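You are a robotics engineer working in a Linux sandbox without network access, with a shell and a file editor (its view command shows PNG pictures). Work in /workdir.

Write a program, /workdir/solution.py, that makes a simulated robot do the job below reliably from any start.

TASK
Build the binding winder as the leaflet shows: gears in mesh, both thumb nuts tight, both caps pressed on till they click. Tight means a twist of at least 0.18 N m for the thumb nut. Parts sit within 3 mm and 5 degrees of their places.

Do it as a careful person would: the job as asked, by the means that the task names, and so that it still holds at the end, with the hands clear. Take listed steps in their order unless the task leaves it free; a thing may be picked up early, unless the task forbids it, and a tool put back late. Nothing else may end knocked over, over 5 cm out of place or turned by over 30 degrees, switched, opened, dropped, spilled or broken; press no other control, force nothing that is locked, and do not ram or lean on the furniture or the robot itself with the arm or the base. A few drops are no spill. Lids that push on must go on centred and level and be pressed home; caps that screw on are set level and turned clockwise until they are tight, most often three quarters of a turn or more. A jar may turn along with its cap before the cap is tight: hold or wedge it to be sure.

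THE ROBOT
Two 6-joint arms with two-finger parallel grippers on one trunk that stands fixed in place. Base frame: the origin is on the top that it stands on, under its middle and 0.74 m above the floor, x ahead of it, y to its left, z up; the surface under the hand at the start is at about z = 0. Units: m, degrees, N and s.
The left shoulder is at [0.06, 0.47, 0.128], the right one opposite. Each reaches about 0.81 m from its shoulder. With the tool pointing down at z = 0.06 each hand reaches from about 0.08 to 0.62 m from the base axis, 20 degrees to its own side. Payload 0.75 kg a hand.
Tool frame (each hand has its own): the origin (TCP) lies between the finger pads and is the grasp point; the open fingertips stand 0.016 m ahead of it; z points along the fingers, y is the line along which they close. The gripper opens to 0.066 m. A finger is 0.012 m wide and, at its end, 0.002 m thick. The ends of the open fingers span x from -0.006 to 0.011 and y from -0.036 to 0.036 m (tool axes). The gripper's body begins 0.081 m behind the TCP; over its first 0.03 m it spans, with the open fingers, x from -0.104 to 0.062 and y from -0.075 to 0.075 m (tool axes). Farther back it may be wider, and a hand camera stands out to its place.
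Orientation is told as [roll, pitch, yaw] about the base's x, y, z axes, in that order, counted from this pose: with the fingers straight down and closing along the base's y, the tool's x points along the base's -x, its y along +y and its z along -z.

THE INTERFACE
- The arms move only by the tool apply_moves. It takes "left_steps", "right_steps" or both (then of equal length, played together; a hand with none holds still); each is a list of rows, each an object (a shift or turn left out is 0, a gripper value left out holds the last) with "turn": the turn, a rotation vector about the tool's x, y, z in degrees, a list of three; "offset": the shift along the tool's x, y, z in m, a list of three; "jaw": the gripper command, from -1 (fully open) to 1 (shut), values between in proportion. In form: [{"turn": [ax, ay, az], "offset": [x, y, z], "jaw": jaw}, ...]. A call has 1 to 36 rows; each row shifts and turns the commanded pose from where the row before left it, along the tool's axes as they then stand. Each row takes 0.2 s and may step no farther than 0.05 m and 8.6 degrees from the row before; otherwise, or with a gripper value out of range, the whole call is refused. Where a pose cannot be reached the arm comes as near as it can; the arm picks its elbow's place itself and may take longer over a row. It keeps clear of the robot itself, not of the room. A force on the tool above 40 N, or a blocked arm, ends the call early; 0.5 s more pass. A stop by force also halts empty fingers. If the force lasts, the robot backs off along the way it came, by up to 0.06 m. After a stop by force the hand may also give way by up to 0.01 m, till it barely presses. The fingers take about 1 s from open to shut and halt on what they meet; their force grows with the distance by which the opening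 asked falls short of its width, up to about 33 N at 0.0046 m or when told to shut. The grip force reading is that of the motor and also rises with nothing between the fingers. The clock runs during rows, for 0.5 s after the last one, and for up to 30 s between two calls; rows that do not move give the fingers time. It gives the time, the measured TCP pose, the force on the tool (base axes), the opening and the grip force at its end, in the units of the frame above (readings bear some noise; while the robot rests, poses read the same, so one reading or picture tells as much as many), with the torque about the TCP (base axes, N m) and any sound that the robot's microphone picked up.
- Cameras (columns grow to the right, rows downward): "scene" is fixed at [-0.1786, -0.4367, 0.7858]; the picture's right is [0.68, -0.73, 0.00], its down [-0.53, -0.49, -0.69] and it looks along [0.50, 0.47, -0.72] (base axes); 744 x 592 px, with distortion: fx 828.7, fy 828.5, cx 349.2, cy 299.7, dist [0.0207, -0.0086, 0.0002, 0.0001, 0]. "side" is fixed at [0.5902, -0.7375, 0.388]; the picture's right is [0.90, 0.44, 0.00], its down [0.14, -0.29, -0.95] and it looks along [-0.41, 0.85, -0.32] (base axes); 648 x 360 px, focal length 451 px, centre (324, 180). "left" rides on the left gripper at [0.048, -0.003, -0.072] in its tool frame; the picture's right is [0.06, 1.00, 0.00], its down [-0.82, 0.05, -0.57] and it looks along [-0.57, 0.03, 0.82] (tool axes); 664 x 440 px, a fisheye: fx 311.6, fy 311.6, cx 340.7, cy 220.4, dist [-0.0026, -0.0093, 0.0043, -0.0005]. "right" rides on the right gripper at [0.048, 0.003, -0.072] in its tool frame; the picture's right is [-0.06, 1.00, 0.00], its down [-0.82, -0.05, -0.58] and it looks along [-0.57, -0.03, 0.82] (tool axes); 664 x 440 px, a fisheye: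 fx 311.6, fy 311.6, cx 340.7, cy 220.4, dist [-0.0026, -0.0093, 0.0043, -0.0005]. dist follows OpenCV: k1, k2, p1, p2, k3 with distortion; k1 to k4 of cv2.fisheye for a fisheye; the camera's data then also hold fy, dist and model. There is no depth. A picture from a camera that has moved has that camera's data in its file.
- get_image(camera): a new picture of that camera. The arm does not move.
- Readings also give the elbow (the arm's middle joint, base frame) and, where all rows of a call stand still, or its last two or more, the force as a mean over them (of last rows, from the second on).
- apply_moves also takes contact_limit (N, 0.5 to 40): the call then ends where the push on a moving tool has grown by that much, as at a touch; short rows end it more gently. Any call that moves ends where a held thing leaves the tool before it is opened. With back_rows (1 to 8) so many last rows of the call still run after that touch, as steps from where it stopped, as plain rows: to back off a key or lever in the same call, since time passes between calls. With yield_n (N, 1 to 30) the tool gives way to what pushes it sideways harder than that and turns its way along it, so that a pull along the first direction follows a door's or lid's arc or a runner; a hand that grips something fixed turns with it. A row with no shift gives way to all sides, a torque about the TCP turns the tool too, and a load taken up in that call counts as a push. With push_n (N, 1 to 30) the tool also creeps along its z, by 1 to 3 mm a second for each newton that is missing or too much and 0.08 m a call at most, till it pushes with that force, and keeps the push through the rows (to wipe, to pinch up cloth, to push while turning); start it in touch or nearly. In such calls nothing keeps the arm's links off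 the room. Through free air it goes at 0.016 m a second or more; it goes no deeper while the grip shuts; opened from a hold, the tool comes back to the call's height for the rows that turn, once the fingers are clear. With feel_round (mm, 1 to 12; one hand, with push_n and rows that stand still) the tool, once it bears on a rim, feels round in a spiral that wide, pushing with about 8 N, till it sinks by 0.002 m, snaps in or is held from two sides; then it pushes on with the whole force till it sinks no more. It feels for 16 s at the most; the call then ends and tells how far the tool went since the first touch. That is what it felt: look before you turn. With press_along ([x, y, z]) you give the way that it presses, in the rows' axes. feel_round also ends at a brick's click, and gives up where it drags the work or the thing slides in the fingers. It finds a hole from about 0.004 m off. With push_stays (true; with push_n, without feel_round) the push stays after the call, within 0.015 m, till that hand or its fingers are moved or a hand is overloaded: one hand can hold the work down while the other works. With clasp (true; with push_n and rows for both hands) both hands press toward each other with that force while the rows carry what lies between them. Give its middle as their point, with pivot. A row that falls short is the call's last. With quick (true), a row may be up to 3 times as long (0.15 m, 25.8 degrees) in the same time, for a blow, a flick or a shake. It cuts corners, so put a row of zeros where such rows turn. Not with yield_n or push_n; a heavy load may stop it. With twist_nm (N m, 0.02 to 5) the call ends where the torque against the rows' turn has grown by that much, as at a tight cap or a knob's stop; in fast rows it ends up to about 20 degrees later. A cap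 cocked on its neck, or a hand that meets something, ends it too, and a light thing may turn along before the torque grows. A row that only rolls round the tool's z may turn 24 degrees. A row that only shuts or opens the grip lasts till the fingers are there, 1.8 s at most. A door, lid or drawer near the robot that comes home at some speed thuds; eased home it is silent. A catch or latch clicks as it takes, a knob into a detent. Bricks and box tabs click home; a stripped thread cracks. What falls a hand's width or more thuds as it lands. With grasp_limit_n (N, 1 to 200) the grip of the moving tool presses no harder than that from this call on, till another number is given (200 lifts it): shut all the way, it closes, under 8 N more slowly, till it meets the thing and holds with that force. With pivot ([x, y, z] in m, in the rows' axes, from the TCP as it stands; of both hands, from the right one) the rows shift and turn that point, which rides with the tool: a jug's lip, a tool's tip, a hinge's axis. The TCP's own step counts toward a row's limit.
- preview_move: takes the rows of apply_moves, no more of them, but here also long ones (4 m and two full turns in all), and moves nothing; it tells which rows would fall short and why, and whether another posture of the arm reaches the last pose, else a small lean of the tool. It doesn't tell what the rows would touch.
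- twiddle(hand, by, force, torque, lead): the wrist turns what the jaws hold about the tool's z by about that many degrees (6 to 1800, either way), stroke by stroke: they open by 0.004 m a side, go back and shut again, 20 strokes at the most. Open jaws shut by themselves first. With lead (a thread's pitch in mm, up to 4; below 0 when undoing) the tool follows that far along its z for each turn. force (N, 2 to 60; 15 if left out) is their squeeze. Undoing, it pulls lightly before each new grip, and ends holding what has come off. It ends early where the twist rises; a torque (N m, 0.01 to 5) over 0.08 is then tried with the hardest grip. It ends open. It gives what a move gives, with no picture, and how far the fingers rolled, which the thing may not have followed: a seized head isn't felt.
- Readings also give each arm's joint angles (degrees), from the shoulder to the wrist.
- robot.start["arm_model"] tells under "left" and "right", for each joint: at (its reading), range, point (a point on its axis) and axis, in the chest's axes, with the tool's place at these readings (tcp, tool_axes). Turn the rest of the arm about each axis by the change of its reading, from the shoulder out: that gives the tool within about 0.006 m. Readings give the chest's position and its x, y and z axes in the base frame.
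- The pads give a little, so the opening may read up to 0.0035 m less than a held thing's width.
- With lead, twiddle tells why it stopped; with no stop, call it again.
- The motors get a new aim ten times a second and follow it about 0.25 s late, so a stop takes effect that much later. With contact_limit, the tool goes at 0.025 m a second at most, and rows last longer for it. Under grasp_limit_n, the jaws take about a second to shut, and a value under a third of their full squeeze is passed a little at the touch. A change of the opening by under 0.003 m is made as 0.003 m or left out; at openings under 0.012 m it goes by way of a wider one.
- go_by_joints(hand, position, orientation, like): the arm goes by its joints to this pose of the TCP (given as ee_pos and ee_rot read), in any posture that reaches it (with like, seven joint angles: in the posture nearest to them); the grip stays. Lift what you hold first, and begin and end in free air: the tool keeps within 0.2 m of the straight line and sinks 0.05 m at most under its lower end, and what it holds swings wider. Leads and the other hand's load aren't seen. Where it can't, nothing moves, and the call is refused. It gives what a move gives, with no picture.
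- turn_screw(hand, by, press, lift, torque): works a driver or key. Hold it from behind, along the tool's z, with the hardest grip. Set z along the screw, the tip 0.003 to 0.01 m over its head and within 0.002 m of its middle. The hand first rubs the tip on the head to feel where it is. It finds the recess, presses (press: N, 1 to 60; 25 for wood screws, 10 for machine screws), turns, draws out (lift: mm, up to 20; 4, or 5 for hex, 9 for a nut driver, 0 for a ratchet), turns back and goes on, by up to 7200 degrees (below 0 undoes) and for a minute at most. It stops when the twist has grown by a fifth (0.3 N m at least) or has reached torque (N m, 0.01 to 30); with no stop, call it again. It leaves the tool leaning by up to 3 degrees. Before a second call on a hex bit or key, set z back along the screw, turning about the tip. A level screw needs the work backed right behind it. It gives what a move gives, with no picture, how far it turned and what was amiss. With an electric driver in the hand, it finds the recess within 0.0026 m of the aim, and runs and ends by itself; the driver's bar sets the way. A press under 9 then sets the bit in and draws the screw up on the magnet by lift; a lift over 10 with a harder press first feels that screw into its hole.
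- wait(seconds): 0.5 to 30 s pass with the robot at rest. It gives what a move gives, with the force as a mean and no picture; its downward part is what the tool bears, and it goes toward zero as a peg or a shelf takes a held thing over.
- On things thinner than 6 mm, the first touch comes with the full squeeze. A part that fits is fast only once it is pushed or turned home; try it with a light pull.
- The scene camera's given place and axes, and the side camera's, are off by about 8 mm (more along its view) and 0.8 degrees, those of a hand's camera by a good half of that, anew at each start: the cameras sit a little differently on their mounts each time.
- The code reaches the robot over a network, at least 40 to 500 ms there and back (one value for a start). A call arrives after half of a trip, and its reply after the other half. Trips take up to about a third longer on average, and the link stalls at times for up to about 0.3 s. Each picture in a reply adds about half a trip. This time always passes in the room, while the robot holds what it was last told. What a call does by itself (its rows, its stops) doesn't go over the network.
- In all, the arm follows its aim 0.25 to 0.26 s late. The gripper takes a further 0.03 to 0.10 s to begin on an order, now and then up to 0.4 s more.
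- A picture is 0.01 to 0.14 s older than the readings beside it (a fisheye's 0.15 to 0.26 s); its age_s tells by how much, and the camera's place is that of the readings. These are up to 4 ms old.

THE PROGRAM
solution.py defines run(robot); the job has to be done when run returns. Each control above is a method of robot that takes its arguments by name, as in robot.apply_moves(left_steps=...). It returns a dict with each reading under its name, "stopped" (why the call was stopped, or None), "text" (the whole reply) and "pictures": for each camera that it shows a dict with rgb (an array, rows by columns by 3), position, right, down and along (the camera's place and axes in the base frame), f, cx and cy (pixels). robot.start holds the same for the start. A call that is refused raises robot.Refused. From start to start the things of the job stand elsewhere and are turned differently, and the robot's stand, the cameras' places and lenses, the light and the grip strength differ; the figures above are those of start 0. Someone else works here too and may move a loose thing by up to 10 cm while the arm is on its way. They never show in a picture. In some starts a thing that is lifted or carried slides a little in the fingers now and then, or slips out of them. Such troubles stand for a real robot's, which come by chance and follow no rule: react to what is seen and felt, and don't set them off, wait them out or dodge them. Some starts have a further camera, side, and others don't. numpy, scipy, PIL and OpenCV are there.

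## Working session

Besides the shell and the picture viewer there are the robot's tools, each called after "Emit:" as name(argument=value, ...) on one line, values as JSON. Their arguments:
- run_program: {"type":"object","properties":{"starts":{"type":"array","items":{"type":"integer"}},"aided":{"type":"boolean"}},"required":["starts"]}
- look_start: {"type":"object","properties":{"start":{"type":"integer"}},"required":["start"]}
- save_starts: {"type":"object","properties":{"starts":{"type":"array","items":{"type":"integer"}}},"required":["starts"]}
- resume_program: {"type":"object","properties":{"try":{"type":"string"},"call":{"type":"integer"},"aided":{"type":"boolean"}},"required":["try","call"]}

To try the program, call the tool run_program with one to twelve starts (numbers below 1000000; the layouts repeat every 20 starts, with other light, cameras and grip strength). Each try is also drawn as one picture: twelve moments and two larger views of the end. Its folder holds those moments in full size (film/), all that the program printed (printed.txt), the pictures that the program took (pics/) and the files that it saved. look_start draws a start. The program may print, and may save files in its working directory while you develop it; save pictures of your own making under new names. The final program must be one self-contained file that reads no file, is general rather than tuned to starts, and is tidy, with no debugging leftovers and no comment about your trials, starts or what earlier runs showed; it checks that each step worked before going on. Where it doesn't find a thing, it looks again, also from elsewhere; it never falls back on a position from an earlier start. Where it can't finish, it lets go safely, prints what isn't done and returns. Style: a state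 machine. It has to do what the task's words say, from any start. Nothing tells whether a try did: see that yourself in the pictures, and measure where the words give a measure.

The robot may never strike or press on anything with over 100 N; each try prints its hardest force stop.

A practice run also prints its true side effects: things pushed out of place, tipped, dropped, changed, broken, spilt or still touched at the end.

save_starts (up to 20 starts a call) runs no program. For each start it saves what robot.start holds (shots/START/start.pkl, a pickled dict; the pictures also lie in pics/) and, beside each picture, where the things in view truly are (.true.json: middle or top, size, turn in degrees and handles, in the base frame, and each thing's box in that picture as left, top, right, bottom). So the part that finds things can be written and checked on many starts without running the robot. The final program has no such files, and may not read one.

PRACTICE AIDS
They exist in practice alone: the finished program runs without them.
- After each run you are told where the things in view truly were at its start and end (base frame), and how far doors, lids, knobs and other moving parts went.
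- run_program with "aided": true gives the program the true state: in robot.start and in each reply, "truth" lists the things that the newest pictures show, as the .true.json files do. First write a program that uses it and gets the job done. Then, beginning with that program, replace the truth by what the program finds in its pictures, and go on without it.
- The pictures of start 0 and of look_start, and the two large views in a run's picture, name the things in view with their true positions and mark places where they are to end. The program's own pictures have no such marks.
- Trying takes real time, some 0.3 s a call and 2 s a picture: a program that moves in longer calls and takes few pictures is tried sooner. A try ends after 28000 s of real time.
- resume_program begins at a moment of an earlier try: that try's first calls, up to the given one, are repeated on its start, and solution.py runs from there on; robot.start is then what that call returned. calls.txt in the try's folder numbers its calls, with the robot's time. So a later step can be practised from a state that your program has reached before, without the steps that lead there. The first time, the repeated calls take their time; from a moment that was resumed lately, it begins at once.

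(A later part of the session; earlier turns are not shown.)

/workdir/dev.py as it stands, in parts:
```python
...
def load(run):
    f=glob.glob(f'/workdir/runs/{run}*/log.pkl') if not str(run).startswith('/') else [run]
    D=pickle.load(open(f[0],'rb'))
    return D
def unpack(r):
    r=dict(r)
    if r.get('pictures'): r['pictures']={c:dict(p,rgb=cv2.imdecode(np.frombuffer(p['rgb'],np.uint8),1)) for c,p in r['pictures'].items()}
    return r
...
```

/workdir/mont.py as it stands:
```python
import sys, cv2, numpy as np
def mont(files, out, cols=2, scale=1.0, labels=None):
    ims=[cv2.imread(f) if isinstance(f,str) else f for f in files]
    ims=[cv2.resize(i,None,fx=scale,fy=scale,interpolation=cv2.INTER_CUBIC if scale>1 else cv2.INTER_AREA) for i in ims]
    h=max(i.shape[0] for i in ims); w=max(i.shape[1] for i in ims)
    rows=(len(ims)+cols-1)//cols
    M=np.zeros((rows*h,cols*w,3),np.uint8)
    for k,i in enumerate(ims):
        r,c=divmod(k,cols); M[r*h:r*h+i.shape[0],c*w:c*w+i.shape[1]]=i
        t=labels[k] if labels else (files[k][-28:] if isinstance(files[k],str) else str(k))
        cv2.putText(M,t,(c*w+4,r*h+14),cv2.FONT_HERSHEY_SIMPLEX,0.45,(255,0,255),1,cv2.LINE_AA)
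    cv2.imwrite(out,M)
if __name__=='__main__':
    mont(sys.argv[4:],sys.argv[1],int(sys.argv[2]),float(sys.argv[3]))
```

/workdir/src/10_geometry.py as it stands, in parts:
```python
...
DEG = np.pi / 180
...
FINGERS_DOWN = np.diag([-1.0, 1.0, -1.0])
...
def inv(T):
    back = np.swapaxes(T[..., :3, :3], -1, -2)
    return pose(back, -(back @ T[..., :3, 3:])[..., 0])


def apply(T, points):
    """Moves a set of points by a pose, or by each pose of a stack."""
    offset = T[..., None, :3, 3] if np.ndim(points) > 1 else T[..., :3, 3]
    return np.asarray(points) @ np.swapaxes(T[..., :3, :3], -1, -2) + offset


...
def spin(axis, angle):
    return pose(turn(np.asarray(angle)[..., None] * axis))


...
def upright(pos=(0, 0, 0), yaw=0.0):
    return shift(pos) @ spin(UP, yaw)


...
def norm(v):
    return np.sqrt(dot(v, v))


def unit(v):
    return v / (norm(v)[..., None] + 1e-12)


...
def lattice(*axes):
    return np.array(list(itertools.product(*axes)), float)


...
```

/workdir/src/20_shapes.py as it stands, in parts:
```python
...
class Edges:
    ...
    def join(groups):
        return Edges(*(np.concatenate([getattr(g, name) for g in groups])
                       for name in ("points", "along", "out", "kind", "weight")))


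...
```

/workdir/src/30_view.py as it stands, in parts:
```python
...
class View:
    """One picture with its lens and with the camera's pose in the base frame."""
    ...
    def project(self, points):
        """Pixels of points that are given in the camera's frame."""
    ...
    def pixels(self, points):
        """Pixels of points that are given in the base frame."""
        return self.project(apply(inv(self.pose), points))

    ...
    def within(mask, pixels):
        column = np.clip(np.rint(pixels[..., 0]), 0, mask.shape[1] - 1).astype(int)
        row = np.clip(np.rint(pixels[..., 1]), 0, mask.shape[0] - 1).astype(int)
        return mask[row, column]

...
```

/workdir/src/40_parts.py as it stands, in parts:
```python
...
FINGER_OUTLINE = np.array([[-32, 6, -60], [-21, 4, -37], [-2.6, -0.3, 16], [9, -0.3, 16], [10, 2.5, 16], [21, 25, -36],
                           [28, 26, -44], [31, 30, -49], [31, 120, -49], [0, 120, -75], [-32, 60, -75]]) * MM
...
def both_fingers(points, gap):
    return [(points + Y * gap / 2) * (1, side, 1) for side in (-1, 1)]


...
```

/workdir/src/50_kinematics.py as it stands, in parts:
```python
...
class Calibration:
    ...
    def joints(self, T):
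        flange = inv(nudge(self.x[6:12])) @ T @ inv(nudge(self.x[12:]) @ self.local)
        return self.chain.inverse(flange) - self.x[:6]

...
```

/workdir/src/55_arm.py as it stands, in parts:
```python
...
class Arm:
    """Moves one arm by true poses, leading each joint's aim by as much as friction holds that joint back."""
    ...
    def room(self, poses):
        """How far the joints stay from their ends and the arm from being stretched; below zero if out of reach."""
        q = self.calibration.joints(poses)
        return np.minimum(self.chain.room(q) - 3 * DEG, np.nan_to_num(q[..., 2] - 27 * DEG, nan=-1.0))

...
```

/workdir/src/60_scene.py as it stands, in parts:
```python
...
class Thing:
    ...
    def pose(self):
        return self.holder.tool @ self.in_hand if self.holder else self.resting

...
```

```bash
cd /workdir; cat src/60_scene.py dev.py dv/rec.py dv/h.py dv/x1.py
```

```text
# ---------------------------------------------------------------- what stands where

class Thing:
    def __init__(self, name, solid):
        self.name, self.solid = name, solid
        self.resting = self.holder = self.in_hand = None

    @property
    def pose(self):
        return self.holder.tool @ self.in_hand if self.holder else self.resting

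    def edges(self, eye):
        T = self.pose
        return self.solid.edges(apply(inv(T), eye)).moved(T)


def blobs(mask, least):
    """The outlines of a mask's patches, the largest first."""
    outlines = cv2.findContours(np.uint8(mask), cv2.RETR_EXTERNAL, cv2.CHAIN_APPROX_NONE)[0]
    return [outline[:, 0] for outline in sorted(outlines, key=cv2.contourArea, reverse=True)
            if cv2.contourArea(outline) >= least]


class Scene:
    def __init__(self, parts=()):
        self.board, self.base = Thing("board", BOARD), Thing("base", BASE)
        self.things = [self.base, *parts]
        self.random = np.random.default_rng(0)

    def known(self, *but):
        return [thing for thing in self.things if thing.pose is not None and thing not in but]

    def unhidden(self, points, eye, *but):
        seen = np.ones(len(points), bool)
        for thing in self.known(*but):
            back = inv(thing.pose)
            seen &= ~thing.solid.hides(apply(back, points), apply(back, eye))
        return seen

    def outlines(self, eye):
        edges = Edges.join([self.base.edges(eye), self.board.edges(eye)])
        return edges[self.unhidden(edges.points, eye)]

    def board_marks(self, eye):
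        grid = GRID.moved(self.board.pose)
        edges = Edges.join([self.board.edges(eye), grid[norm(grid.points - eye) < 1.5 * eye[2] + 0.06]])
        return edges[self.unhidden(edges.points, eye)]

    def landmarks(self, eye):
        base = self.base.edges(eye)
        return Edges.join([self.board_marks(eye), base[self.unhidden(base.points, eye)]])

    def in_sight(self, thing):
        """A source of the thing's edges, in its own frame, that nothing else hides."""
        T = thing.pose

        def source(eye):
            edges = thing.solid.edges(eye)
            return edges[self.unhidden(apply(T, edges.points), apply(T, eye), thing)]
        return source

    def spot_base(self, view):
        """The base's pose as this view alone would have it, found by its colour and size."""
        red, green, blue = np.moveaxis(view.rgb, 2, 0)
        for outline in blobs(view.free & (green > 1.2 * red + 4) & (green > 0.9 * blue), 2000)[:3]:
            middle, sides, angle = cv2.minAreaRect(np.float32(view.on_level(outline, 25 * MM)[:, :2]))
            if not (0.22 < max(sides) < 0.36 and 0.07 < min(sides) < 0.14):
                continue
            yaw = angle * DEG + np.pi / 2 * (sides[0] > sides[1])
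            fits = [Fit([(view, view.pose, BASE.edges)], upright((*middle, BOARD.height), yaw + flip),
                        stiffness(5, 30), (20, 10, 5, 2)) for flip in (0, np.pi)]
            fit = max(fits, key=lambda fit: fit.share)
            if fit.share > 0.55 and fit.count > 120:
                return fit.pose
        return None

    def spot_board(self, view):
        """Takes the world's frame from a first view of the base and of the board under it."""
        spotted = self.spot_base(view)
        if spotted is None:
            return False
        self.base.resting = upright((*spotted[:2, 3], BOARD.height), yaw_of(spotted))
        view.pose = self.base.pose @ inv(spotted) @ view.pose
        around = upright((*spotted[:2, 3], 0), wrap(yaw_of(spotted), np.pi))
        offsets = lattice(span(110, 4), span(230, 4), (0,)) * MM
        guesses = around @ shift(offsets[np.argsort(norm(offsets))])
        rims = BOARD.edges(apply(inv(around), view.pose[:3, 3]))
        for index in np.argsort(-view.match(rims, inv(view.pose) @ guesses, 2.5))[:12:2]:
            self.board.resting = guesses[index]
            fit = Fit([(view, view.pose, self.board.edges)], np.eye(4), stiffness((1, 1, 3), 10), (12, 6, 3))
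            fit = Fit([(view, view.pose, self.board_marks)], fit.pose, stiffness(1, 10), (3, 2))
            if self.convincing(fit):
                found = fit.pose @ self.board.pose
                self.board.resting = upright((*found[:2, 3], 0), yaw_of(found))
                return True
        self.base.resting = self.board.resting = None
        return False

    def orient(self, arm, view):
        """Corrects the view's pose by the board, and lets the arm learn from it."""
        if self.board.pose is None and not self.spot_board(view):
            return False
        carry = adjoint(arm.tool)
        doubt = carry @ arm.calibration.doubt(arm.q) @ carry.T
        for guess, reaches, covariance in self.guesses(view, doubt):
            prior = np.linalg.inv(covariance)
            start = Fit([(view, np.eye(4), self.outlines)], guess, prior, reaches).pose if reaches else guess
            fit = Fit([(view, np.eye(4), self.board_marks)], start, prior, (4, 2), centre=guess)
            if self.convincing(fit):
                view.pose, view.oriented = inv(fit.pose), True
                tool = view.pose @ inv(arm.mount)
                carry = adjoint(inv(tool))
                seen = fit.information - prior + stiffness(10, 100)
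                arm.calibration.learn(arm.q, tool, 2 * carry @ np.linalg.inv(seen) @ carry.T)
                arm.calibration.pin(arm.q, tool)
                return True
        return False

    def guesses(self, view, doubt):
        """Poses of the world in the camera's frame to start from, how far to search, and how unsure they are."""
        expected = inv(view.pose)
        draws = expected @ nudge(self.random.multivariate_normal(np.zeros(6), doubt, 400))
        blur = np.std(view.project(apply(draws, view.on_level(view.centre, BOARD.height))), 0).max()
        if blur < 3:
            yield expected, (), doubt
        if blur < 12:
            yield expected, (12, 6), doubt
        spotted = self.spot_base(view)
        if spotted is not None:
            flip = spin(UP, np.pi * (spotted[:3, 0] @ self.base.pose[:3, 0] < 0))
            yield expected @ spotted @ flip @ inv(self.base.pose), (8, 4), np.linalg.inv(stiffness(3, 20))
        edges = self.outlines(view.pose[:3, 3])
        edges = edges[view.within(view.free, view.pixels(edges.points))]
        if len(edges) > 20:
            draws[0] = expected
            for index in np.argsort(-view.match(edges, draws, 4))[:3]:
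                yield draws[index], (16, 8, 4), 2 * doubt

    def convincing(self, fit):
        """Whether the grid's lines were found in both directions."""
        lines = fit.edges.kind == Edges.LINE
        lengthwise = np.abs(fit.edges.along @ self.board.pose[:3, 1]) > 0.7
        return all(fit.hits[chosen].sum() > 0.25 * chosen.sum() + 8 for chosen in (lines & lengthwise, lines & ~lengthwise))

    def track_base(self, view):
        """Keeps the base's place up to date."""
        fit = Fit([(view, view.pose, self.in_sight(self.base))], self.base.pose, stiffness((0.01, 0.01, 1), (3, 3, 0.01)),
                  (6, 3, 2))
        if fit.share > 0.6 and max(fit.spread((0, y * MM, 0)) for y in STUDS) < 0.25 * MM:
            self.base.resting = between(self.base.pose, fit.pose, 0.5)
        return fit

import glob,pickle,sys,time,json
for _f in sorted(glob.glob('/workdir/src/*.py')): exec(compile(open(_f).read(),_f,'exec'))
from mont import mont
np.set_printoptions(precision=2,suppress=True,linewidth=200)
def rpy2R(r): return Rotation.from_euler('xyz',r,degrees=True).as_matrix()@FINGERS_DOWN
def six(T): x=nudge_of(T); return np.r_[x[:3]/DEG,x[3:]/MM]
def draw(view,edges_cam,im=None,k=1,col=(255,0,255),crop=None):
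    if im is None: im=cv2.resize(view.rgb[...,::-1].astype(np.uint8),None,fx=k,fy=k,interpolation=cv2.INTER_CUBIC)
    px,n=view.trace(edges_cam)
    for p,q in zip(px,n):
        if not view.within(view.clear,p): continue
        t=q[::-1]*(1,-1)*0.5
        a=((p+.5-t)*k-.5)*16;b=((p+.5+t)*k-.5)*16
        cv2.line(im,tuple(a.astype(int)),tuple(b.astype(int)),col if view.within(view.free,p) else (120,120,120),1,cv2.LINE_AA,4)
    return im
def plot(series,w=600,h=330,title=''):
    im=np.full((h,w,3),255,np.uint8);A=np.vstack([np.c_[x,y] for x,y in series]);lo=A.min(0);hi=A.max(0)+1e-9
    for (x,y),c in zip(series,[(200,0,0),(0,0,220),(0,150,0),(0,0,0),(200,0,200),(0,160,200)]*9):
        P=np.int32(np.c_[40+(np.array(x)-lo[0])/(hi[0]-lo[0])*(w-50),h-20-(np.array(y)-lo[1])/(hi[1]-lo[1])*(h-40)])
        cv2.polylines(im,[P],False,c,1,cv2.LINE_AA);[cv2.circle(im,tuple(map(int,p)),2,c,-1) for p in P]
    for t,p in((f'{hi[1]:.2f}',(0,28)),(f'{lo[1]:.2f}',(0,h-20)),(f'{lo[0]:.2f}',(40,h-4)),(f'{hi[0]:.2f}',(w-60,h-4)),(title,(200,12))):cv2.putText(im,t,p,0,.42,(0,0,0),1,cv2.LINE_AA)
    return im
def load(run):
    f=glob.glob(f'/workdir/runs/{run}*/log.pkl') if not str(run).startswith('/') else [run]
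    D=pickle.load(open(f[0],'rb'))
    return D
def unpack(r):
    r=dict(r)
    if r.get('pictures'): r['pictures']={c:dict(p,rgb=cv2.imdecode(np.frombuffer(p['rgb'],np.uint8),1)) for c,p in r['pictures'].items()}
    return r
def readpose(r,side): return pose(rpy2R(r[side+'_ee_rot']),r[side+'_ee_pos'])
def joint_log(D,side):
    st=D['log'][0][2];ch=Chain(st['arm_model'][side],frame(st['chest axes'],st['chest position']));C=readpose(st,side);out=[]
    for i,(n,kw,r) in enumerate(D['log']):
        if n=='apply_moves' and side+'_steps' in kw:
            for row in kw[side+'_steps']: C=C@pose(turn(np.array(row.get('turn',[0,0,0]))*DEG),row.get('offset',[0,0,0]))
            out.append((i,len(kw[side+'_steps']),ch.inverse(C)/DEG,ch.inverse(readpose(r,side))/DEG,r))
    return out

# ======== dev harness
import pickle, time, traceback
np.set_printoptions(precision=2, suppress=True, linewidth=200)
def six(T): x=nudge_of(T); return np.r_[x[:3]/DEG,x[3:]/MM]
def pack(r):
    r=dict(r)
    if r.get('pictures'): r['pictures']={c:dict(p,rgb=cv2.imencode('.png',p['rgb'])[1].tobytes()) for c,p in r['pictures'].items()}
    return r
class Rec:
    def __init__(s,robot):
        s._r=robot;s.start=robot.start;s.Refused=robot.Refused;s.log=[('start',{},pack(robot.start))];s.truth={};s.notes=[];s.t={}
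        s.see(robot.start)
    def see(s,r):
        for t in r.get('truth') or []: s.truth[(t['name'],round(t['centre'][1],1) if t['name']=='thumb nut' and 0 else 0)]=t
        if r.get('truth'): s.last_truth=r['truth']
    def __getattr__(s,name):
        f=getattr(s._r,name)
        def g(**kw):
            t=time.time();r=f(**kw);a=s.t.setdefault(name,[0,0.]);a[0]+=1;a[1]+=time.time()-t
            s.log.append((name,kw,pack(r)));s.see(r);return r
        return g
    def save(s):
        pickle.dump(dict(log=s.log,notes=s.notes),open('log.pkl','wb'))
        print('calls',{k:(a,round(b)) for k,(a,b) in s.t.items()},'cpu %.0f'%time.process_time())
def down(x,y,z,yaw=0,pitch=0): return upright((x,y,z),yaw*DEG)@spin(Y,pitch*DEG)@pose(FINGERS_DOWN)
def run(robot):
    R=Rec(robot)
    try: exp(R)
    except Exception: print(traceback.format_exc())
    R.save()
def down(x,y,z,yaw=0,pitch=0): return upright((x,y,z),yaw*DEG)@spin(Y,pitch*DEG)@pose(FINGERS_DOWN)
def run(robot):
    R=Rec(robot)
    try: exp(R)
    except Exception: print(traceback.format_exc())
    R.save()
def exp(R):
    A={s:Arm(R,s) for s in('left','right')};L,Rr=A['left'],A['right']
    gear=Thing('large gear',LARGE_GEAR);S=Scene([gear])
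    for s in A:A[s].find_mount(R.start['pictures'][s])
    def look(a):
        v=a.picture();p=v.pose;ok=S.orient(a,v)
        if ok:S.track_base(v)
        print('look',len(R.log)-1,a.side,ok,six(inv(p)@v.pose));return v
    Rr.move(down(.3,-.3,.2,20))
    for p in((.28,.08,.19,0),(.22,.3,.15,-40),(.38,.3,.15,25)):L.move(down(*p),rest=2);look(L)
    for p in((.28,-.05,.19,0),(.38,-.22,.15,-25),(.22,-.2,.15,40)):Rr.move(down(*p),rest=2);look(Rr)
    st=np.mean([a.calibration.x[6:12] for a in A.values()],0);ch=inv(upright((st[3],st[4],0),st[2]));print('stand',st*1000)
    for a in A.values():a.calibration.rebase(ch);a.calibration.solve()
    for t in(S.board,S.base):t.resting=ch@t.resting
    print('board',six(S.board.pose),'base',six(S.base.pose))
    rng=np.random.default_rng(1)
    for k in range(10):
        P=np.array([.305,rng.uniform(0,.18),.11]);yaw=rng.uniform(-70,10)
        L.move(down(*(P+[0,0,.04]),yaw),down(*(P+[0,0,.004]),yaw),rest=1);e0=(apply(L.tool,FINGERTIP)-apply(down(*(P+[0,0,.004]),yaw),FINGERTIP))*1000
        T=down(*P,yaw);n=len(R.log);L.settle(T);n=len(R.log)-n;e1=(apply(L.tool,FINGERTIP)-apply(T,FINGERTIP))*1000
        st=None;E=[]
        for dz in((3,6) if k%2 else (2,4,6)):
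            T2=shift(-UP*dz*MM)@T;st=L.move(L.leaning(T2,apply(T2,FINGERTIP)),pace=2*MM,rest=1,contact_limit=5);E.append((apply(L.tool,FINGERTIP)-apply(T2,FINGERTIP))*1000)
        print(k,'arr',e0,'n',n,e1,'desc',*E,st)
    print('lead',L.lead/DEG)
    L.move(down(.3,.3,.18,0))
    t=R.truth[('large gear',0)];gear.resting=upright((*t['centre'][:2],.012),t['yaw']*DEG)
    a=Rr;a.move(down(*t['centre'][:2],.095,30),rest=2);v=look(a)
    f=Fit([(v,v.pose,S.in_sight(gear))],gear.pose,stiffness((.2,.2,5),(4,4,.3)),(10,5,2));gear.resting=f.pose;print('gear',f.share,six(f.pose))
    P=gear.pose[:3,3];G=down(P[0],P[1],P[2]+.0135+.0155,30)@shift([-.003,0,0])
    a.move(shift(UP*.01)@G,gap=.045);a.settle(G);a.grip(0);print('gap',a.gap,a.reply['right_gripper_force'],a.force)
    gear.in_hand=inv(a.tool)@gear.pose;gear.holder=a
    def inhand():
        v=look(a);f=Fit([(v,a.mount,gear.solid.edges)],gear.in_hand,stiffness(3,3),(10,5,2));print('inhand %.2f'%f.share,six(inv(gear.in_hand)@f.pose),'world',six(a.tool@f.pose));gear.in_hand=f.pose;return v
    inhand();print(a.move(shift(UP*.06)@a.tool,rest=2));inhand()
    goal=S.base.pose@upright((0,-.0515,.018),np.pi/2*round((yaw_of(gear.pose)-yaw_of(S.base.pose)+20*DEG)/(np.pi/2)))
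    at=lambda h:shift(UP*h*MM)@goal@inv(gear.in_hand)
    print(a.move(at(45),at(28),rest=2));inhand()
    goal=S.base.pose@upright((0,-.0515,.018),np.pi/2*round((yaw_of(gear.pose)-yaw_of(S.base.pose))/(np.pi/2)))
    a.settle(at(24),gear.in_hand[:3,3]);inhand();print('rel',six(inv(goal)@gear.pose))
    for h in(21,18,10,3,-1.5):
        st=a.move(at(h),pace=3*MM,rest=1,free=False,contact_limit=6);print(h,st,six(inv(goal)@gear.pose),a.force)
    inhand();a.grip(.04);gear.resting=gear.pose;gear.holder=None;a.move(shift(UP*.06)@a.tool,rest=2);v=look(a)
    f=Fit([(v,v.pose,S.in_sight(gear))],gear.pose,stiffness(2,3),(10,5,2));print('end',f.share,six(inv(goal)@f.pose))
    # is the base loose? push it sideways at a corner
    a.grip(0);B=S.base.pose;p=apply(B,[-.055,-.125,.012+.0155]);a.move(down(p[0],p[1],.1,90),down(*p,90))
    for lim in(4,10,20):
        st=a.move(down(p[0]+.02,p[1],p[2],90),pace=3*MM,free=False,contact_limit=lim);print(lim,st,a.tool[:3,3]*1000,a.force)
    a.move(down(p[0]-.005,p[1],p[2],90),down(p[0],p[1],.12,90));a.move(down(.29,-.05,.12,0),rest=2,gap=.066);look(a);print('base',six(S.base.pose))
    print(R.preview_move(right_steps=[{'offset':[0,0,.01]}])['text'])
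    r=R.go_by_joints(hand='right',position=[.3,-.1,.15],orientation=[0,0,0]);print(r['text'][:500])
```

View /workdir/start0/pics/000_scene.png

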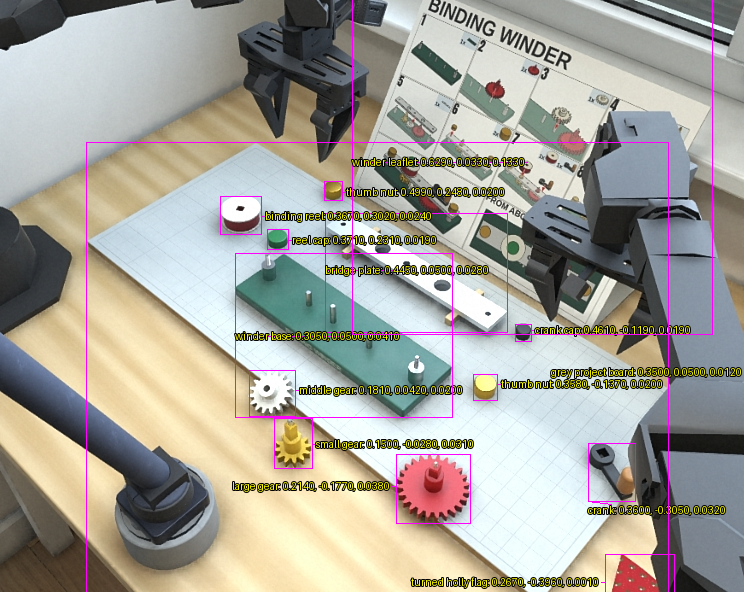

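```bash
cd /workdir; ls runs runs/006*; ls runs/006*/pics | head -40; cat runs/006*/printed.txt | cut -c1-220; ls shots/0; python3 -c "
import json
print(json.dumps(json.load(open('shots/4/'+[f for f in __import__('os').listdir('shots/4') if 'scene.true' in f][0])))[:3500])" ; cat mont.py
```

```text
runs:
002_start0
003_start0
004_start0
005_start6
006_start0
007_start1
007_start2
007_start3
007_start4
008_start1
008_start2

runs/006_start0:
calls.txt
film
film.png
log.pkl
pics
printed.txt
solution.py
000_left.json
000_left.png
000_right.json
000_right.png
000_scene.json
000_scene.png
000_side.json
000_side.png
003_left.json
003_left.png
006_left.json
006_left.png
008_left.json
008_left.png
011_right.json
011_right.png
013_right.json
013_right.png
016_right.json
016_right.png
125_right.json
125_right.png
133_right.json
133_right.png
135_right.json
135_right.png
137_right.json
137_right.png
145_right.json
145_right.png
152_right.json
152_right.png
155_right.json
155_right.png
165_right.json
165_right.png
look 3 left True [ 1.18 -0.37 -0.24  1.88  5.08  1.12]
look 5 left True [0.05 0.02 0.01 3.64 3.15 1.49]
look 7 left True [ 0.01 -0.04  0.01  0.43 -0.25  0.24]
look 9 right True [-1.56  1.59 -2.31  2.85 -1.64  0.45]
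look 11 right True [-0.28  0.15 -0.01 -9.78 -5.25 -2.87]
look 13 right True [ 0.26  0.04 -0.02 -0.13  0.89 -0.07]
stand [ -2.15   2.42 -15.22  -0.27   7.88   0.13]
board [  0.     0.    -0.47 353.18  46.68   0.  ] base [  0.    -0.    -0.39 308.76  47.1   12.  ]
0 arr [ 0.52 -0.1   1.21] n 6 [0.76 0.19 0.17] desc [-0.17 -0.92 -0.42] [-0.66 -0.32 -0.32] [ 0.69  0.38 -0.46] None
1 arr [-0.26 -1.74  0.27] n 6 [ 0.15  0.42 -0.36] desc [-0.59  0.41 -0.94] [ 0.78 -0.09 -0.16] None
2 arr [-0.72  0.69  1.14] n 2 [-0.21 -0.02 -0.68] desc [0.34 0.07 0.11] [ 0.07  0.22 -0.47] [ 0.4  -0.4   0.22] None
3 arr [-1.08 -0.95  0.27] n 4 [-0.23 -0.18 -0.55] desc [ 0.18 -0.49  0.64] [ 0.4  -0.2   0.54] None
4 arr [ 0.87 -0.1   0.5 ] n 6 [-0.42  0.74 -0.99] desc [-0.17 -0.52  0.99] [-0.57 -0.4   0.99] [-0.2   0.1   0.29] None
5 arr [-1.28  0.28  0.28] n 6 [-0.39  0.16 -0.35] desc [-0.08  0.36  1.24] [-0.26  0.04 -1.07] None
6 arr [-0.89 -0.6  -0.39] n 3 [-0.29 -0.08 -0.1 ] desc [ 1.34 -1.68  1.96] [ 0.26 -0.72  2.78] [ 0.85 -1.12  2.16] None
7 arr [1.42 0.09 1.11] n 6 [-0.02  0.4  -1.04] desc [-0.05 -0.68  1.02] [-0.12 -0.47  1.12] None
8 arr [-0.88 -0.54  0.75] n 5 [-0.16  0.18 -0.55] desc [ 0.24 -0.22 -0.05] [ 0.04 -0.24 -0.55] [ 0.23 -0.03 -1.15] None
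9 arr [ 0.17 -0.16 -0.34] n 6 [ 0.58 -0.12  1.05] desc [ 0.67 -0.24  3.55] [-3.04  0.6  -0.38] None
lead [[ 0.06  0.55  0.17 -0.04  0.16  0.03]
 [-0.14 -0.95  0.01 -0.11 -0.13 -0.05]]
look 101 right True [ 0.01 -0.06 -0.01  0.68 -0.17  0.25]
gear 0.8989547038327527 [  -0.1     0.08   15.11  215.44 -178.92   11.81]
gap 0.0189 33.1 [ 1.9  4.1 -0.4]
look 108 right True [ 0.    0.11 -0.04 -0.33 -0.12  0.02]
inhand 0.92 [-0.18  0.05  0.01 -0.14 -0.4   0.36] world [  -0.21    0.1    15.17  215.49 -179.4    12.05]
None
look 110 right True [-0.05 -0.15 -0.01  0.56 -0.1  -0.31]
inhand 0.90 [-0.01  0.01  0.01  0.03  0.   -0.05] world [  -0.46    0.19   15.02  214.92 -180.56   70.79]
None
look 112 right True [ 0.1   0.03  0.05 -0.32  0.29  0.52]
inhand 0.88 [ 0.01 -0.04  0.01 -0.09  0.01  0.26] world [ -0.22   0.05  -0.27 306.62  -5.41  56.26]
look 119 right True [-0.03 -0.01 -0.   -0.17  0.26 -0.14]
inhand 0.87 [ 0.01 -0.05  0.03  0.02  0.01 -0.03] world [ -0.47  -0.27  -0.32 309.3   -3.55  54.41]
rel [-0.47 -0.27  0.07  1.13  0.82 24.41]
21 stopped in row 3 (right hand): the force on the tool changed by as much as was asked; the commanded pose now lies on the row's line, as far along as the tool got [-0.35  0.26  0.04 -0.38 -0.34 16.34] [ 1.2  1.4 -1.2]
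18 stopped in row 2 (right hand): the force on the tool changed by as much as was asked; the commanded pose now lies on the row's line, as far along as the tool got [-0.33  0.16  0.04 -0.33 -0.42 16.04] [ 0.1  2.2 -0.8]
10 stopped in row 3 (right hand): the force on the tool changed by as much as was asked; the commanded pose now lies on the row's line, as far along as the tool got [-0.24  0.18  0.05 -0.65 -0.38 14.64] [-4.2 -6.6 -3.3]
3 stopped in row 3 (right hand): the force on the tool changed by as much as was asked; the commanded pose now lies on the row's line, as far along as the tool got [-0.11  0.11 -0.03 -0.33 -0.41 11.74] [-3.1 -3.4 -4.6]
-1.5 stopped in row 2 (right hand): the force on the tool changed by as much as was asked; the commanded pose now lies on the row's line, as far along as the tool got [-0.12  0.11 -0.03 -0.13 -0.21 11.64] [1.9 4.8 0.9]
look 125 right True [ 0.   -0.01 -0.01 -0.16 -0.28  0.2 ]
inhand 0.88 [ 0.02 -0.09  0.03  0.04 -0.    0.01] world [ -0.05  -0.01  -0.42 307.91  -4.6   41.15]
look 128 right True [-0.06  0.01 -0.01 -0.03 -0.01  0.06]
end 0.45357142857142857 [ 0.52 -2.21  0.14  0.05 -0.44  8.65]
4 stopped in row 2 (right hand): the force on the tool changed by as much as was asked; the commanded pose now lies on the row's line, as far along as the tool got [252.3  -79.25  42.07] [-1.  -0.5 -0.3]
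10 stopped in row 7 (right hand): the force on the tool changed by as much as was asked; the commanded pose now lies on the row's line, as far along as the tool got [260.26 -77.26  41.82] [1.7 2.5 1.5]
20 stopped in row 6 (right hand): the force on the tool changed by as much as was asked; the commanded pose now lies on the row's line, as far along as the tool got [260.19 -76.13  41.44] [1.  2.3 0.2]
look 136 right True [ 0.07  0.    0.    0.54  0.05 -0.07]
base [  0.     0.    -0.31 308.37  47.1   12.  ]
every row is in reach
clock: 217.2
left_ee_pos: [0.2925, 0.3053, 0.1818]
left_ee_rot: [-0.1, -1.0, -0.7]
left_wrist_force: [-0.6, 0.5, 0.4]
left_torque: [0.0, 0.0, -0.01]
left_finger_gap: 0.0661
left_gripper_force: 0.0
left_joint angles: [35.6, -13.8, 0.0, 113.7, -0.4, 79.2, 35.0]
left_elbow: [0.0489, 0.478, 0.4338]
right_ee_pos: [0.3003, -0.0991, 0.1362]
right_ee_rot: [-1.4, 0.9, -0.2]
right_wrist_force: [6.1, 9.4, 0.8]
right_torque: [-0.01, 0.05, 0.0]
right_finger_gap: 0.0661
right_gripper_force: 0.0
right_joint an
calls {'apply_moves': (122, 197), 'get_image': (14, 24), 'preview_move': (1, 0), 'go_by_joints': (1, 1)} cpu 3
pics
start.pkl
import sys, cv2, numpy as np
def mont(files, out, cols=2, scale=1.0, labels=None):
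    ims=[cv2.imread(f) if isinstance(f,str) else f for f in files]
    ims=[cv2.resize(i,None,fx=scale,fy=scale,interpolation=cv2.INTER_CUBIC if scale>1 else cv2.INTER_AREA) for i in ims]
    h=max(i.shape[0] for i in ims); w=max(i.shape[1] for i in ims)
    rows=(len(ims)+cols-1)//cols
    M=np.zeros((rows*h,cols*w,3),np.uint8)
    for k,i in enumerate(ims):
        r,c=divmod(k,cols); M[r*h:r*h+i.shape[0],c*w:c*w+i.shape[1]]=i
        t=labels[k] if labels else (files[k][-28:] if isinstance(files[k],str) else str(k))
        cv2.putText(M,t,(c*w+4,r*h+14),cv2.FONT_HERSHEY_SIMPLEX,0.45,(255,0,255),1,cv2.LINE_AA)
    cv2.imwrite(out,M)
if __name__=='__main__':
    mont(sys.argv[4:],sys.argv[1],int(sys.argv[2]),float(sys.argv[3]))Traceback (most recent call last):
  File "<string>", line 3, in <module>
    print(json.dumps(json.load(open('shots/4/'+[f for f in __import__('os').listdir('shots/4') if 'scene.true' in f][0])))[:3500])
                                               ~~~~~~~~~~~~~~~~~~~~~~~~~~~~~~~~~~~~~~~~~~~~~~~~~~~~~~~~~~~~~~~~~~~~~^^^
IndexError: list index out of range
```

```bash
cd /workdir; ls shots/4/pics; python3 -c "
import json
for t in json.load(open('shots/4/pics/000_scene.true.json')) if isinstance(json.load(open('shots/4/pics/000_scene.true.json')),list) else [json.load(open('shots/4/pics/000_scene.true.json'))]: print(json.dumps(t)[:3800])"; cat runs/006_start0/calls.txt | head -8; ls view | head -50
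```

```text
000_left.json
000_left.png
000_left.true.json
000_right.json
000_right.png
000_right.true.json
000_scene.json
000_scene.png
000_scene.true.json
000_side.json
000_side.png
000_side.true.json
{"time_s": 0.0, "things": [{"name": "large gear", "centre": [0.175, -0.065, 0.035], "size": [0.077, 0.077, 0.052], "yaw": -80.0, "tilt": 15, "foot_top_z": [-0.002, 0.072], "box": [303, 429, 362, 490]}, {"name": "small gear", "centre": [0.292, 0.45, 0.037], "size": [0.041, 0.041, 0.062], "yaw": 20.0, "tilt": 25, "foot_top_z": [-0.003, 0.077], "box": [260, 140, 285, 181]}, {"name": "middle gear", "centre": [0.206, 0.407, 0.023], "size": [0.052, 0.052, 0.021], "yaw": -91.0, "tilt": 0, "foot_top_z": [0.012, 0.033], "box": [214, 186, 247, 215]}, {"name": "bridge plate", "centre": [0.445, 0.05, 0.028], "size": [0.28, 0.04, 0.008], "yaw": -90.0, "tilt": 0, "foot_top_z": [0.024, 0.032], "box": [411, 241, 531, 396]}, {"name": "crank", "centre": [0.374, -0.29, 0.032], "size": [0.066, 0.025, 0.04], "yaw": -5.0, "tilt": 0, "foot_top_z": [0.012, 0.052], "box": [533, 537, 587, 576]}, {"name": "binding reel", "centre": [0.42, 0.345, 0.024], "size": [0.055, 0.055, 0.024], "yaw": -26.0, "tilt": 0, "foot_top_z": [0.012, 0.036], "box": [348, 167, 372, 199]}, {"name": "thumb nut", "centre": [0.373, 0.231, 0.02], "size": [0.026, 0.026, 0.016], "yaw": 144.0, "tilt": 0, "foot_top_z": [0.012, 0.028], "box": [360, 236, 377, 255]}, {"name": "thumb nut", "centre": [0.381, 0.055, 0.02], "size": [0.026, 0.026, 0.016], "yaw": -48.0, "tilt": 0, "foot_top_z": [0.012, 0.028], "box": [417, 321, 435, 341]}, {"name": "crank cap", "centre": [0.442, -0.115, 0.019], "size": [0.019, 0.019, 0.013], "yaw": 17.0, "tilt": 0, "foot_top_z": [0.012, 0.025], "box": [517, 407, 533, 424]}, {"name": "reel cap", "centre":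 [0.456, 0.233, 0.019], "size": [0.028, 0.028, 0.013], "yaw": 153.0, "tilt": 0, "foot_top_z": [0.012, 0.025], "box": [406, 219, 424, 237]}, {"name": "winder base", "centre": [0.305, 0.05, 0.041], "size": [0.29, 0.09, 0.058], "yaw": -90.0, "tilt": 0, "foot_top_z": [0.012, 0.07], "box": [312, 264, 457, 454]}, {"name": "grey project board", "centre": [0.35, 0.05, 0.012], "size": [0.76, 0.32, 0.024], "yaw": -90.0, "tilt": 0, "foot_top_z": [0.0, 0.024], "box": [223, 150, 665, 610]}, {"name": "winder leaflet", "centre": [0.623, 0.056, 0.133], "size": [0.42, 0.193, 0.265], "yaw": -90.0, "tilt": 0, "foot_top_z": [0.0, 0.265], "box": [443, 49, 748, 421]}, {"name": "turned star flag", "centre": [0.395, -0.394, 0.001], "corners": [[0.322, -0.394, 0.0], [0.322, -0.394, 0.0], [0.422, -0.432, 0.001], [0.421, -0.356, 0.001]], "top_z": 0.003, "own_corners": [[0.422, -0.432, 0.001], [0.421, -0.356, 0.001], [0.322, -0.394, 0.0], [0.322, -0.394, 0.0]], "lies_open": 1.0, "box": [604, 599, 626, 615]}, {"name": "turned holly flag", "centre": [0.267, -0.396, 0.001], "corners": [[0.194, -0.393, 0.0], [0.194, -0.393, 0.0], [0.291, -0.435, 0.001], [0.294, -0.36, 0.001]], "top_z": 0.003, "own_corners": [[0.291, -0.435, 0.001], [0.294, -0.36, 0.001], [0.194, -0.393, 0.0], [0.194, -0.393, 0.0]], "lies_open": 1.0}]}
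1 1.8 s apply_moves
2 4.0 s apply_moves
3 4.3 s get_image
4 8.0 s apply_moves
5 8.3 s get_image
6 12.5 s apply_moves
7 12.8 s get_image
8 16.4 s apply_moves
a.png
b.png
```

```bash
cd /workdir; python3 mont.py view/m.png 2 1 runs/006_start0/pics/{003_left,006_left,008_left,011_right,013_right,016_right}.png
```

```text
(no output)
```

View /workdir/view/m.png

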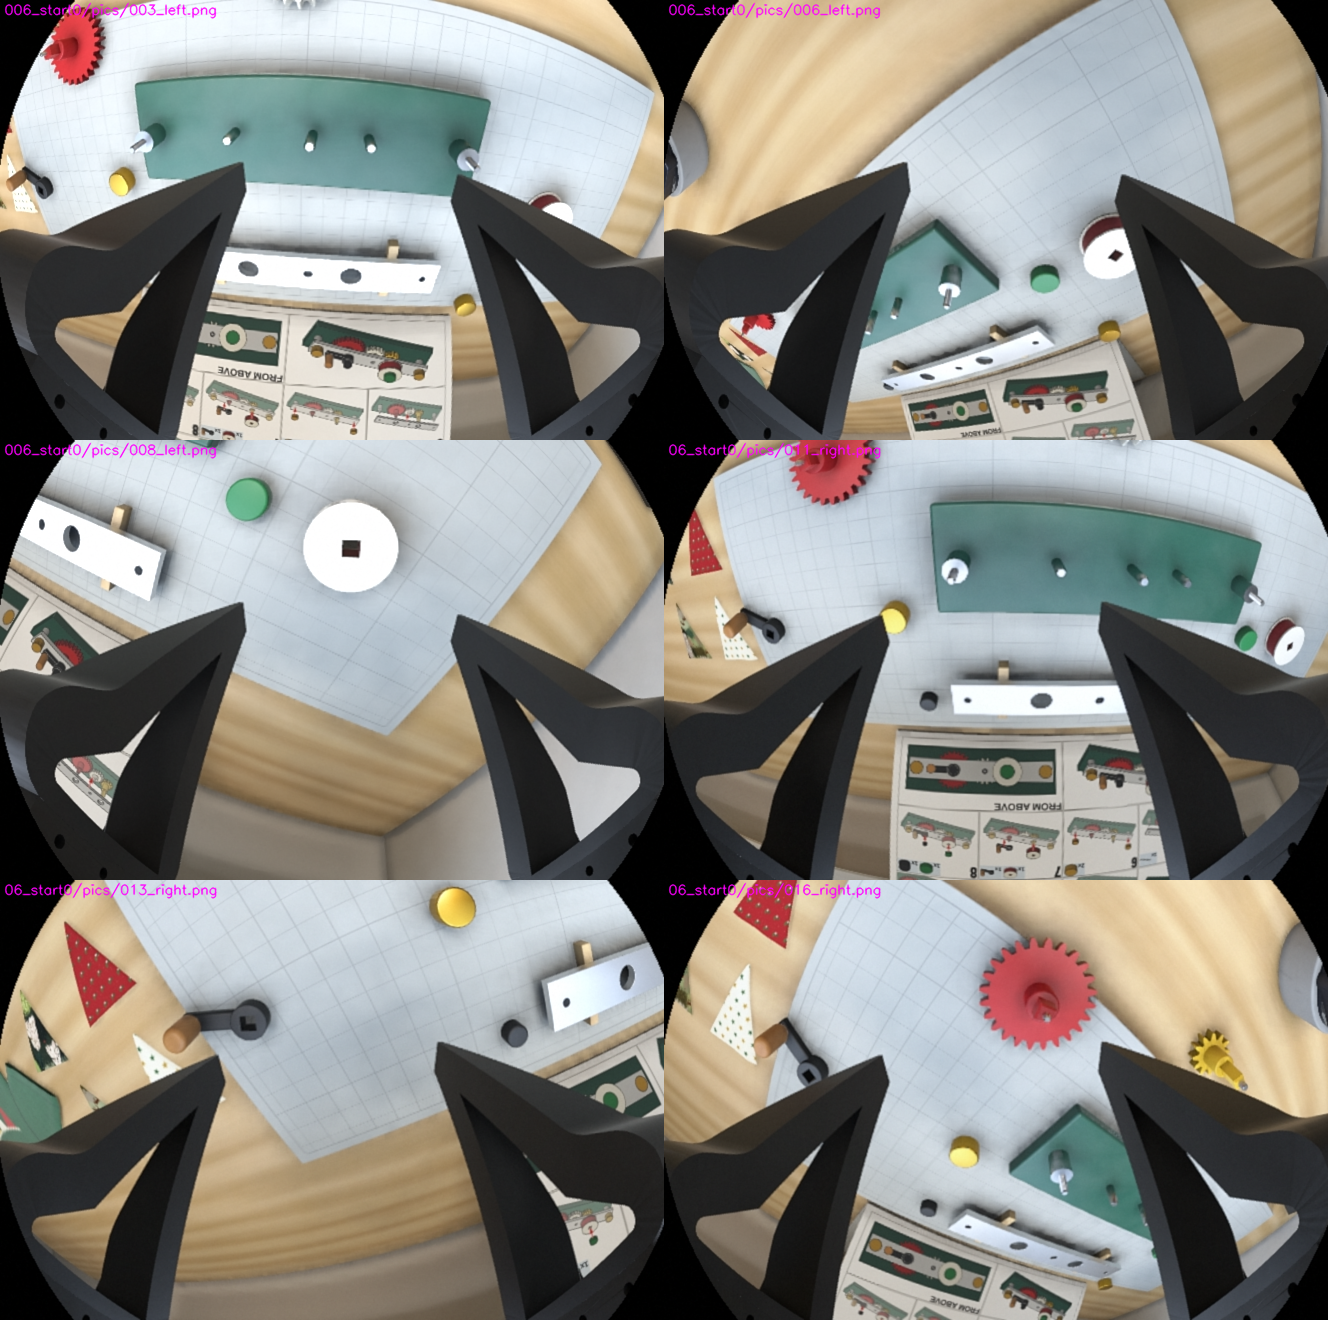

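```bash
cd /workdir; cat > t.py <<'E'
from dev import *
D=load('006');st=unpack(D['log'][0][2])
class Rb: start=st
A={s:Arm(Rb,s) for s in('left','right')}
print(A['left'].chain.range.T/DEG,A['left'].chain.wrist*1000)
def down(x,y,z,yaw=0,pitch=0): return upright((x,y,z),yaw*DEG)@spin(Y,pitch*DEG)@pose(FINGERS_DOWN)
v=View(st['pictures']['left']);a=A['left']
hid=np.zeros(v.clear.shape,np.uint8)
for o in both_fingers(FINGER_OUTLINE,.066):
    p=np.linspace(o,np.roll(o,-1,0),8,axis=1).reshape(-1,3);cv2.fillPoly(hid,[np.int32(v.project(apply(inv(a.mount),p)))],1)
free=cv2.erode(np.uint8(v.clear&(hid==0)),np.ones((41,41),np.uint8))>0
xs=np.arange(.10,.57,.03);ys=np.arange(.54,-.40,-.02)
P=lattice(xs,ys,(.02,))
def cover(views):
    c=np.zeros(len(P),int)
    for s,p in views:
        T=down(*p);v.pose=T@A[s].mount;d=P-v.pose[:3,3]
        ok=v.within(free,v.pixels(P))&(norm(d)<.40)&(-unit(d)[:,2]>.62);c+=ok
        print(s,p,'room %.0f'%(A[s].room(T)/DEG),A[s].calibration.joints(T)/DEG)
    for r in c.reshape(len(xs),-1)[::-1]: print(''.join(' .23456789'[k] for k in r)+'|')
cover([('left',(.28,.08,.19,0,0)),('left',(.42,.2,.16,10,10)),('left',(.40,.40,.16,-30,15)),('left',(.2,.38,.16,10,25)),('left',(.2,.14,.17,-20,25)),
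('right',(.28,-.05,.19,0,0)),('right',(.42,-.08,.16,-10,10)),('right',(.42,-.27,.16,30,15)),('right',(.2,-.24,.16,-10,25)),('right',(.21,-.02,.16,20,25))])
E
python3 t.py
```

```text
[[-175. -104.    2. -175. -105. -175.]
 [ 175.   70.  178.  175.  126.  175.]] [  -0.05    0.02 -199.72]
left (0.28, 0.08, 0.19, 0, 0) room 34 [60.55 17.69 73.46  0.04 88.87 60.51]
left (0.42, 0.2, 0.16, 10, 10) room 30 [33.8  23.75 70.46  6.94 93.06 43.69]
left (0.4, 0.4, 0.16, -30, 15) room 31 [ 13.98   8.53  93.59  -4.11  92.37 -15.71]
left (0.2, 0.38, 0.16, 10, 25) room 28 [ 18.64 -20.82 128.    11.75  95.02  27.33]
left (0.2, 0.14, 0.17, -20, 25) room 24 [58.55 13.08 87.64 15.49 99.03 38.28]
right (0.28, -0.05, 0.19, 0, 0) room 31 [62.34 23.53 64.46  0.04 92.02 62.29]
right (0.42, -0.08, 0.16, -10, 10) room 5 [ 44.24  45.96  31.93   8.56 107.83  56.41]
right (0.42, -0.27, 0.16, 30, 15) room 24 [29.16 21.51 74.69 -0.22 98.85 -0.89]
right (0.2, -0.24, 0.16, -10, 25) room 35 [ 43.97  -6.61 114.44  20.04  87.68  50.35]
right (0.21, -0.02, 0.16, 20, 25) room 13 [ 64.4   37.91  49.63  18.37 109.94  48.  ]
      .....2222222..         ...2222222....    |
      ......22222223.....2222222233222.....    |
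      .......222.233222..222233222232......    |
..    ......2.....43222223332343222........    |
.... ....222. ....34444333554433222 ..22.......|
222233333332......23555555555333222 ..222222222|
222233333322....222245555555443322...3333333322|
 ..233333444....22223443333332343323343333322..|
  ...2333444332322333344444444443323343443332..|
   ...223442222333443334444334433333344322222. |
    ..223342222223433343354443433333222333322  |
     .2222223222..344332 .222233.2..2333333    |
      22222..2222222222  .222222222..233222    |
      2222222222222222.  .2222222222222222.    |
......2222222223333333222.2222222222222222.....|
...........222233333322222233333222............|
```

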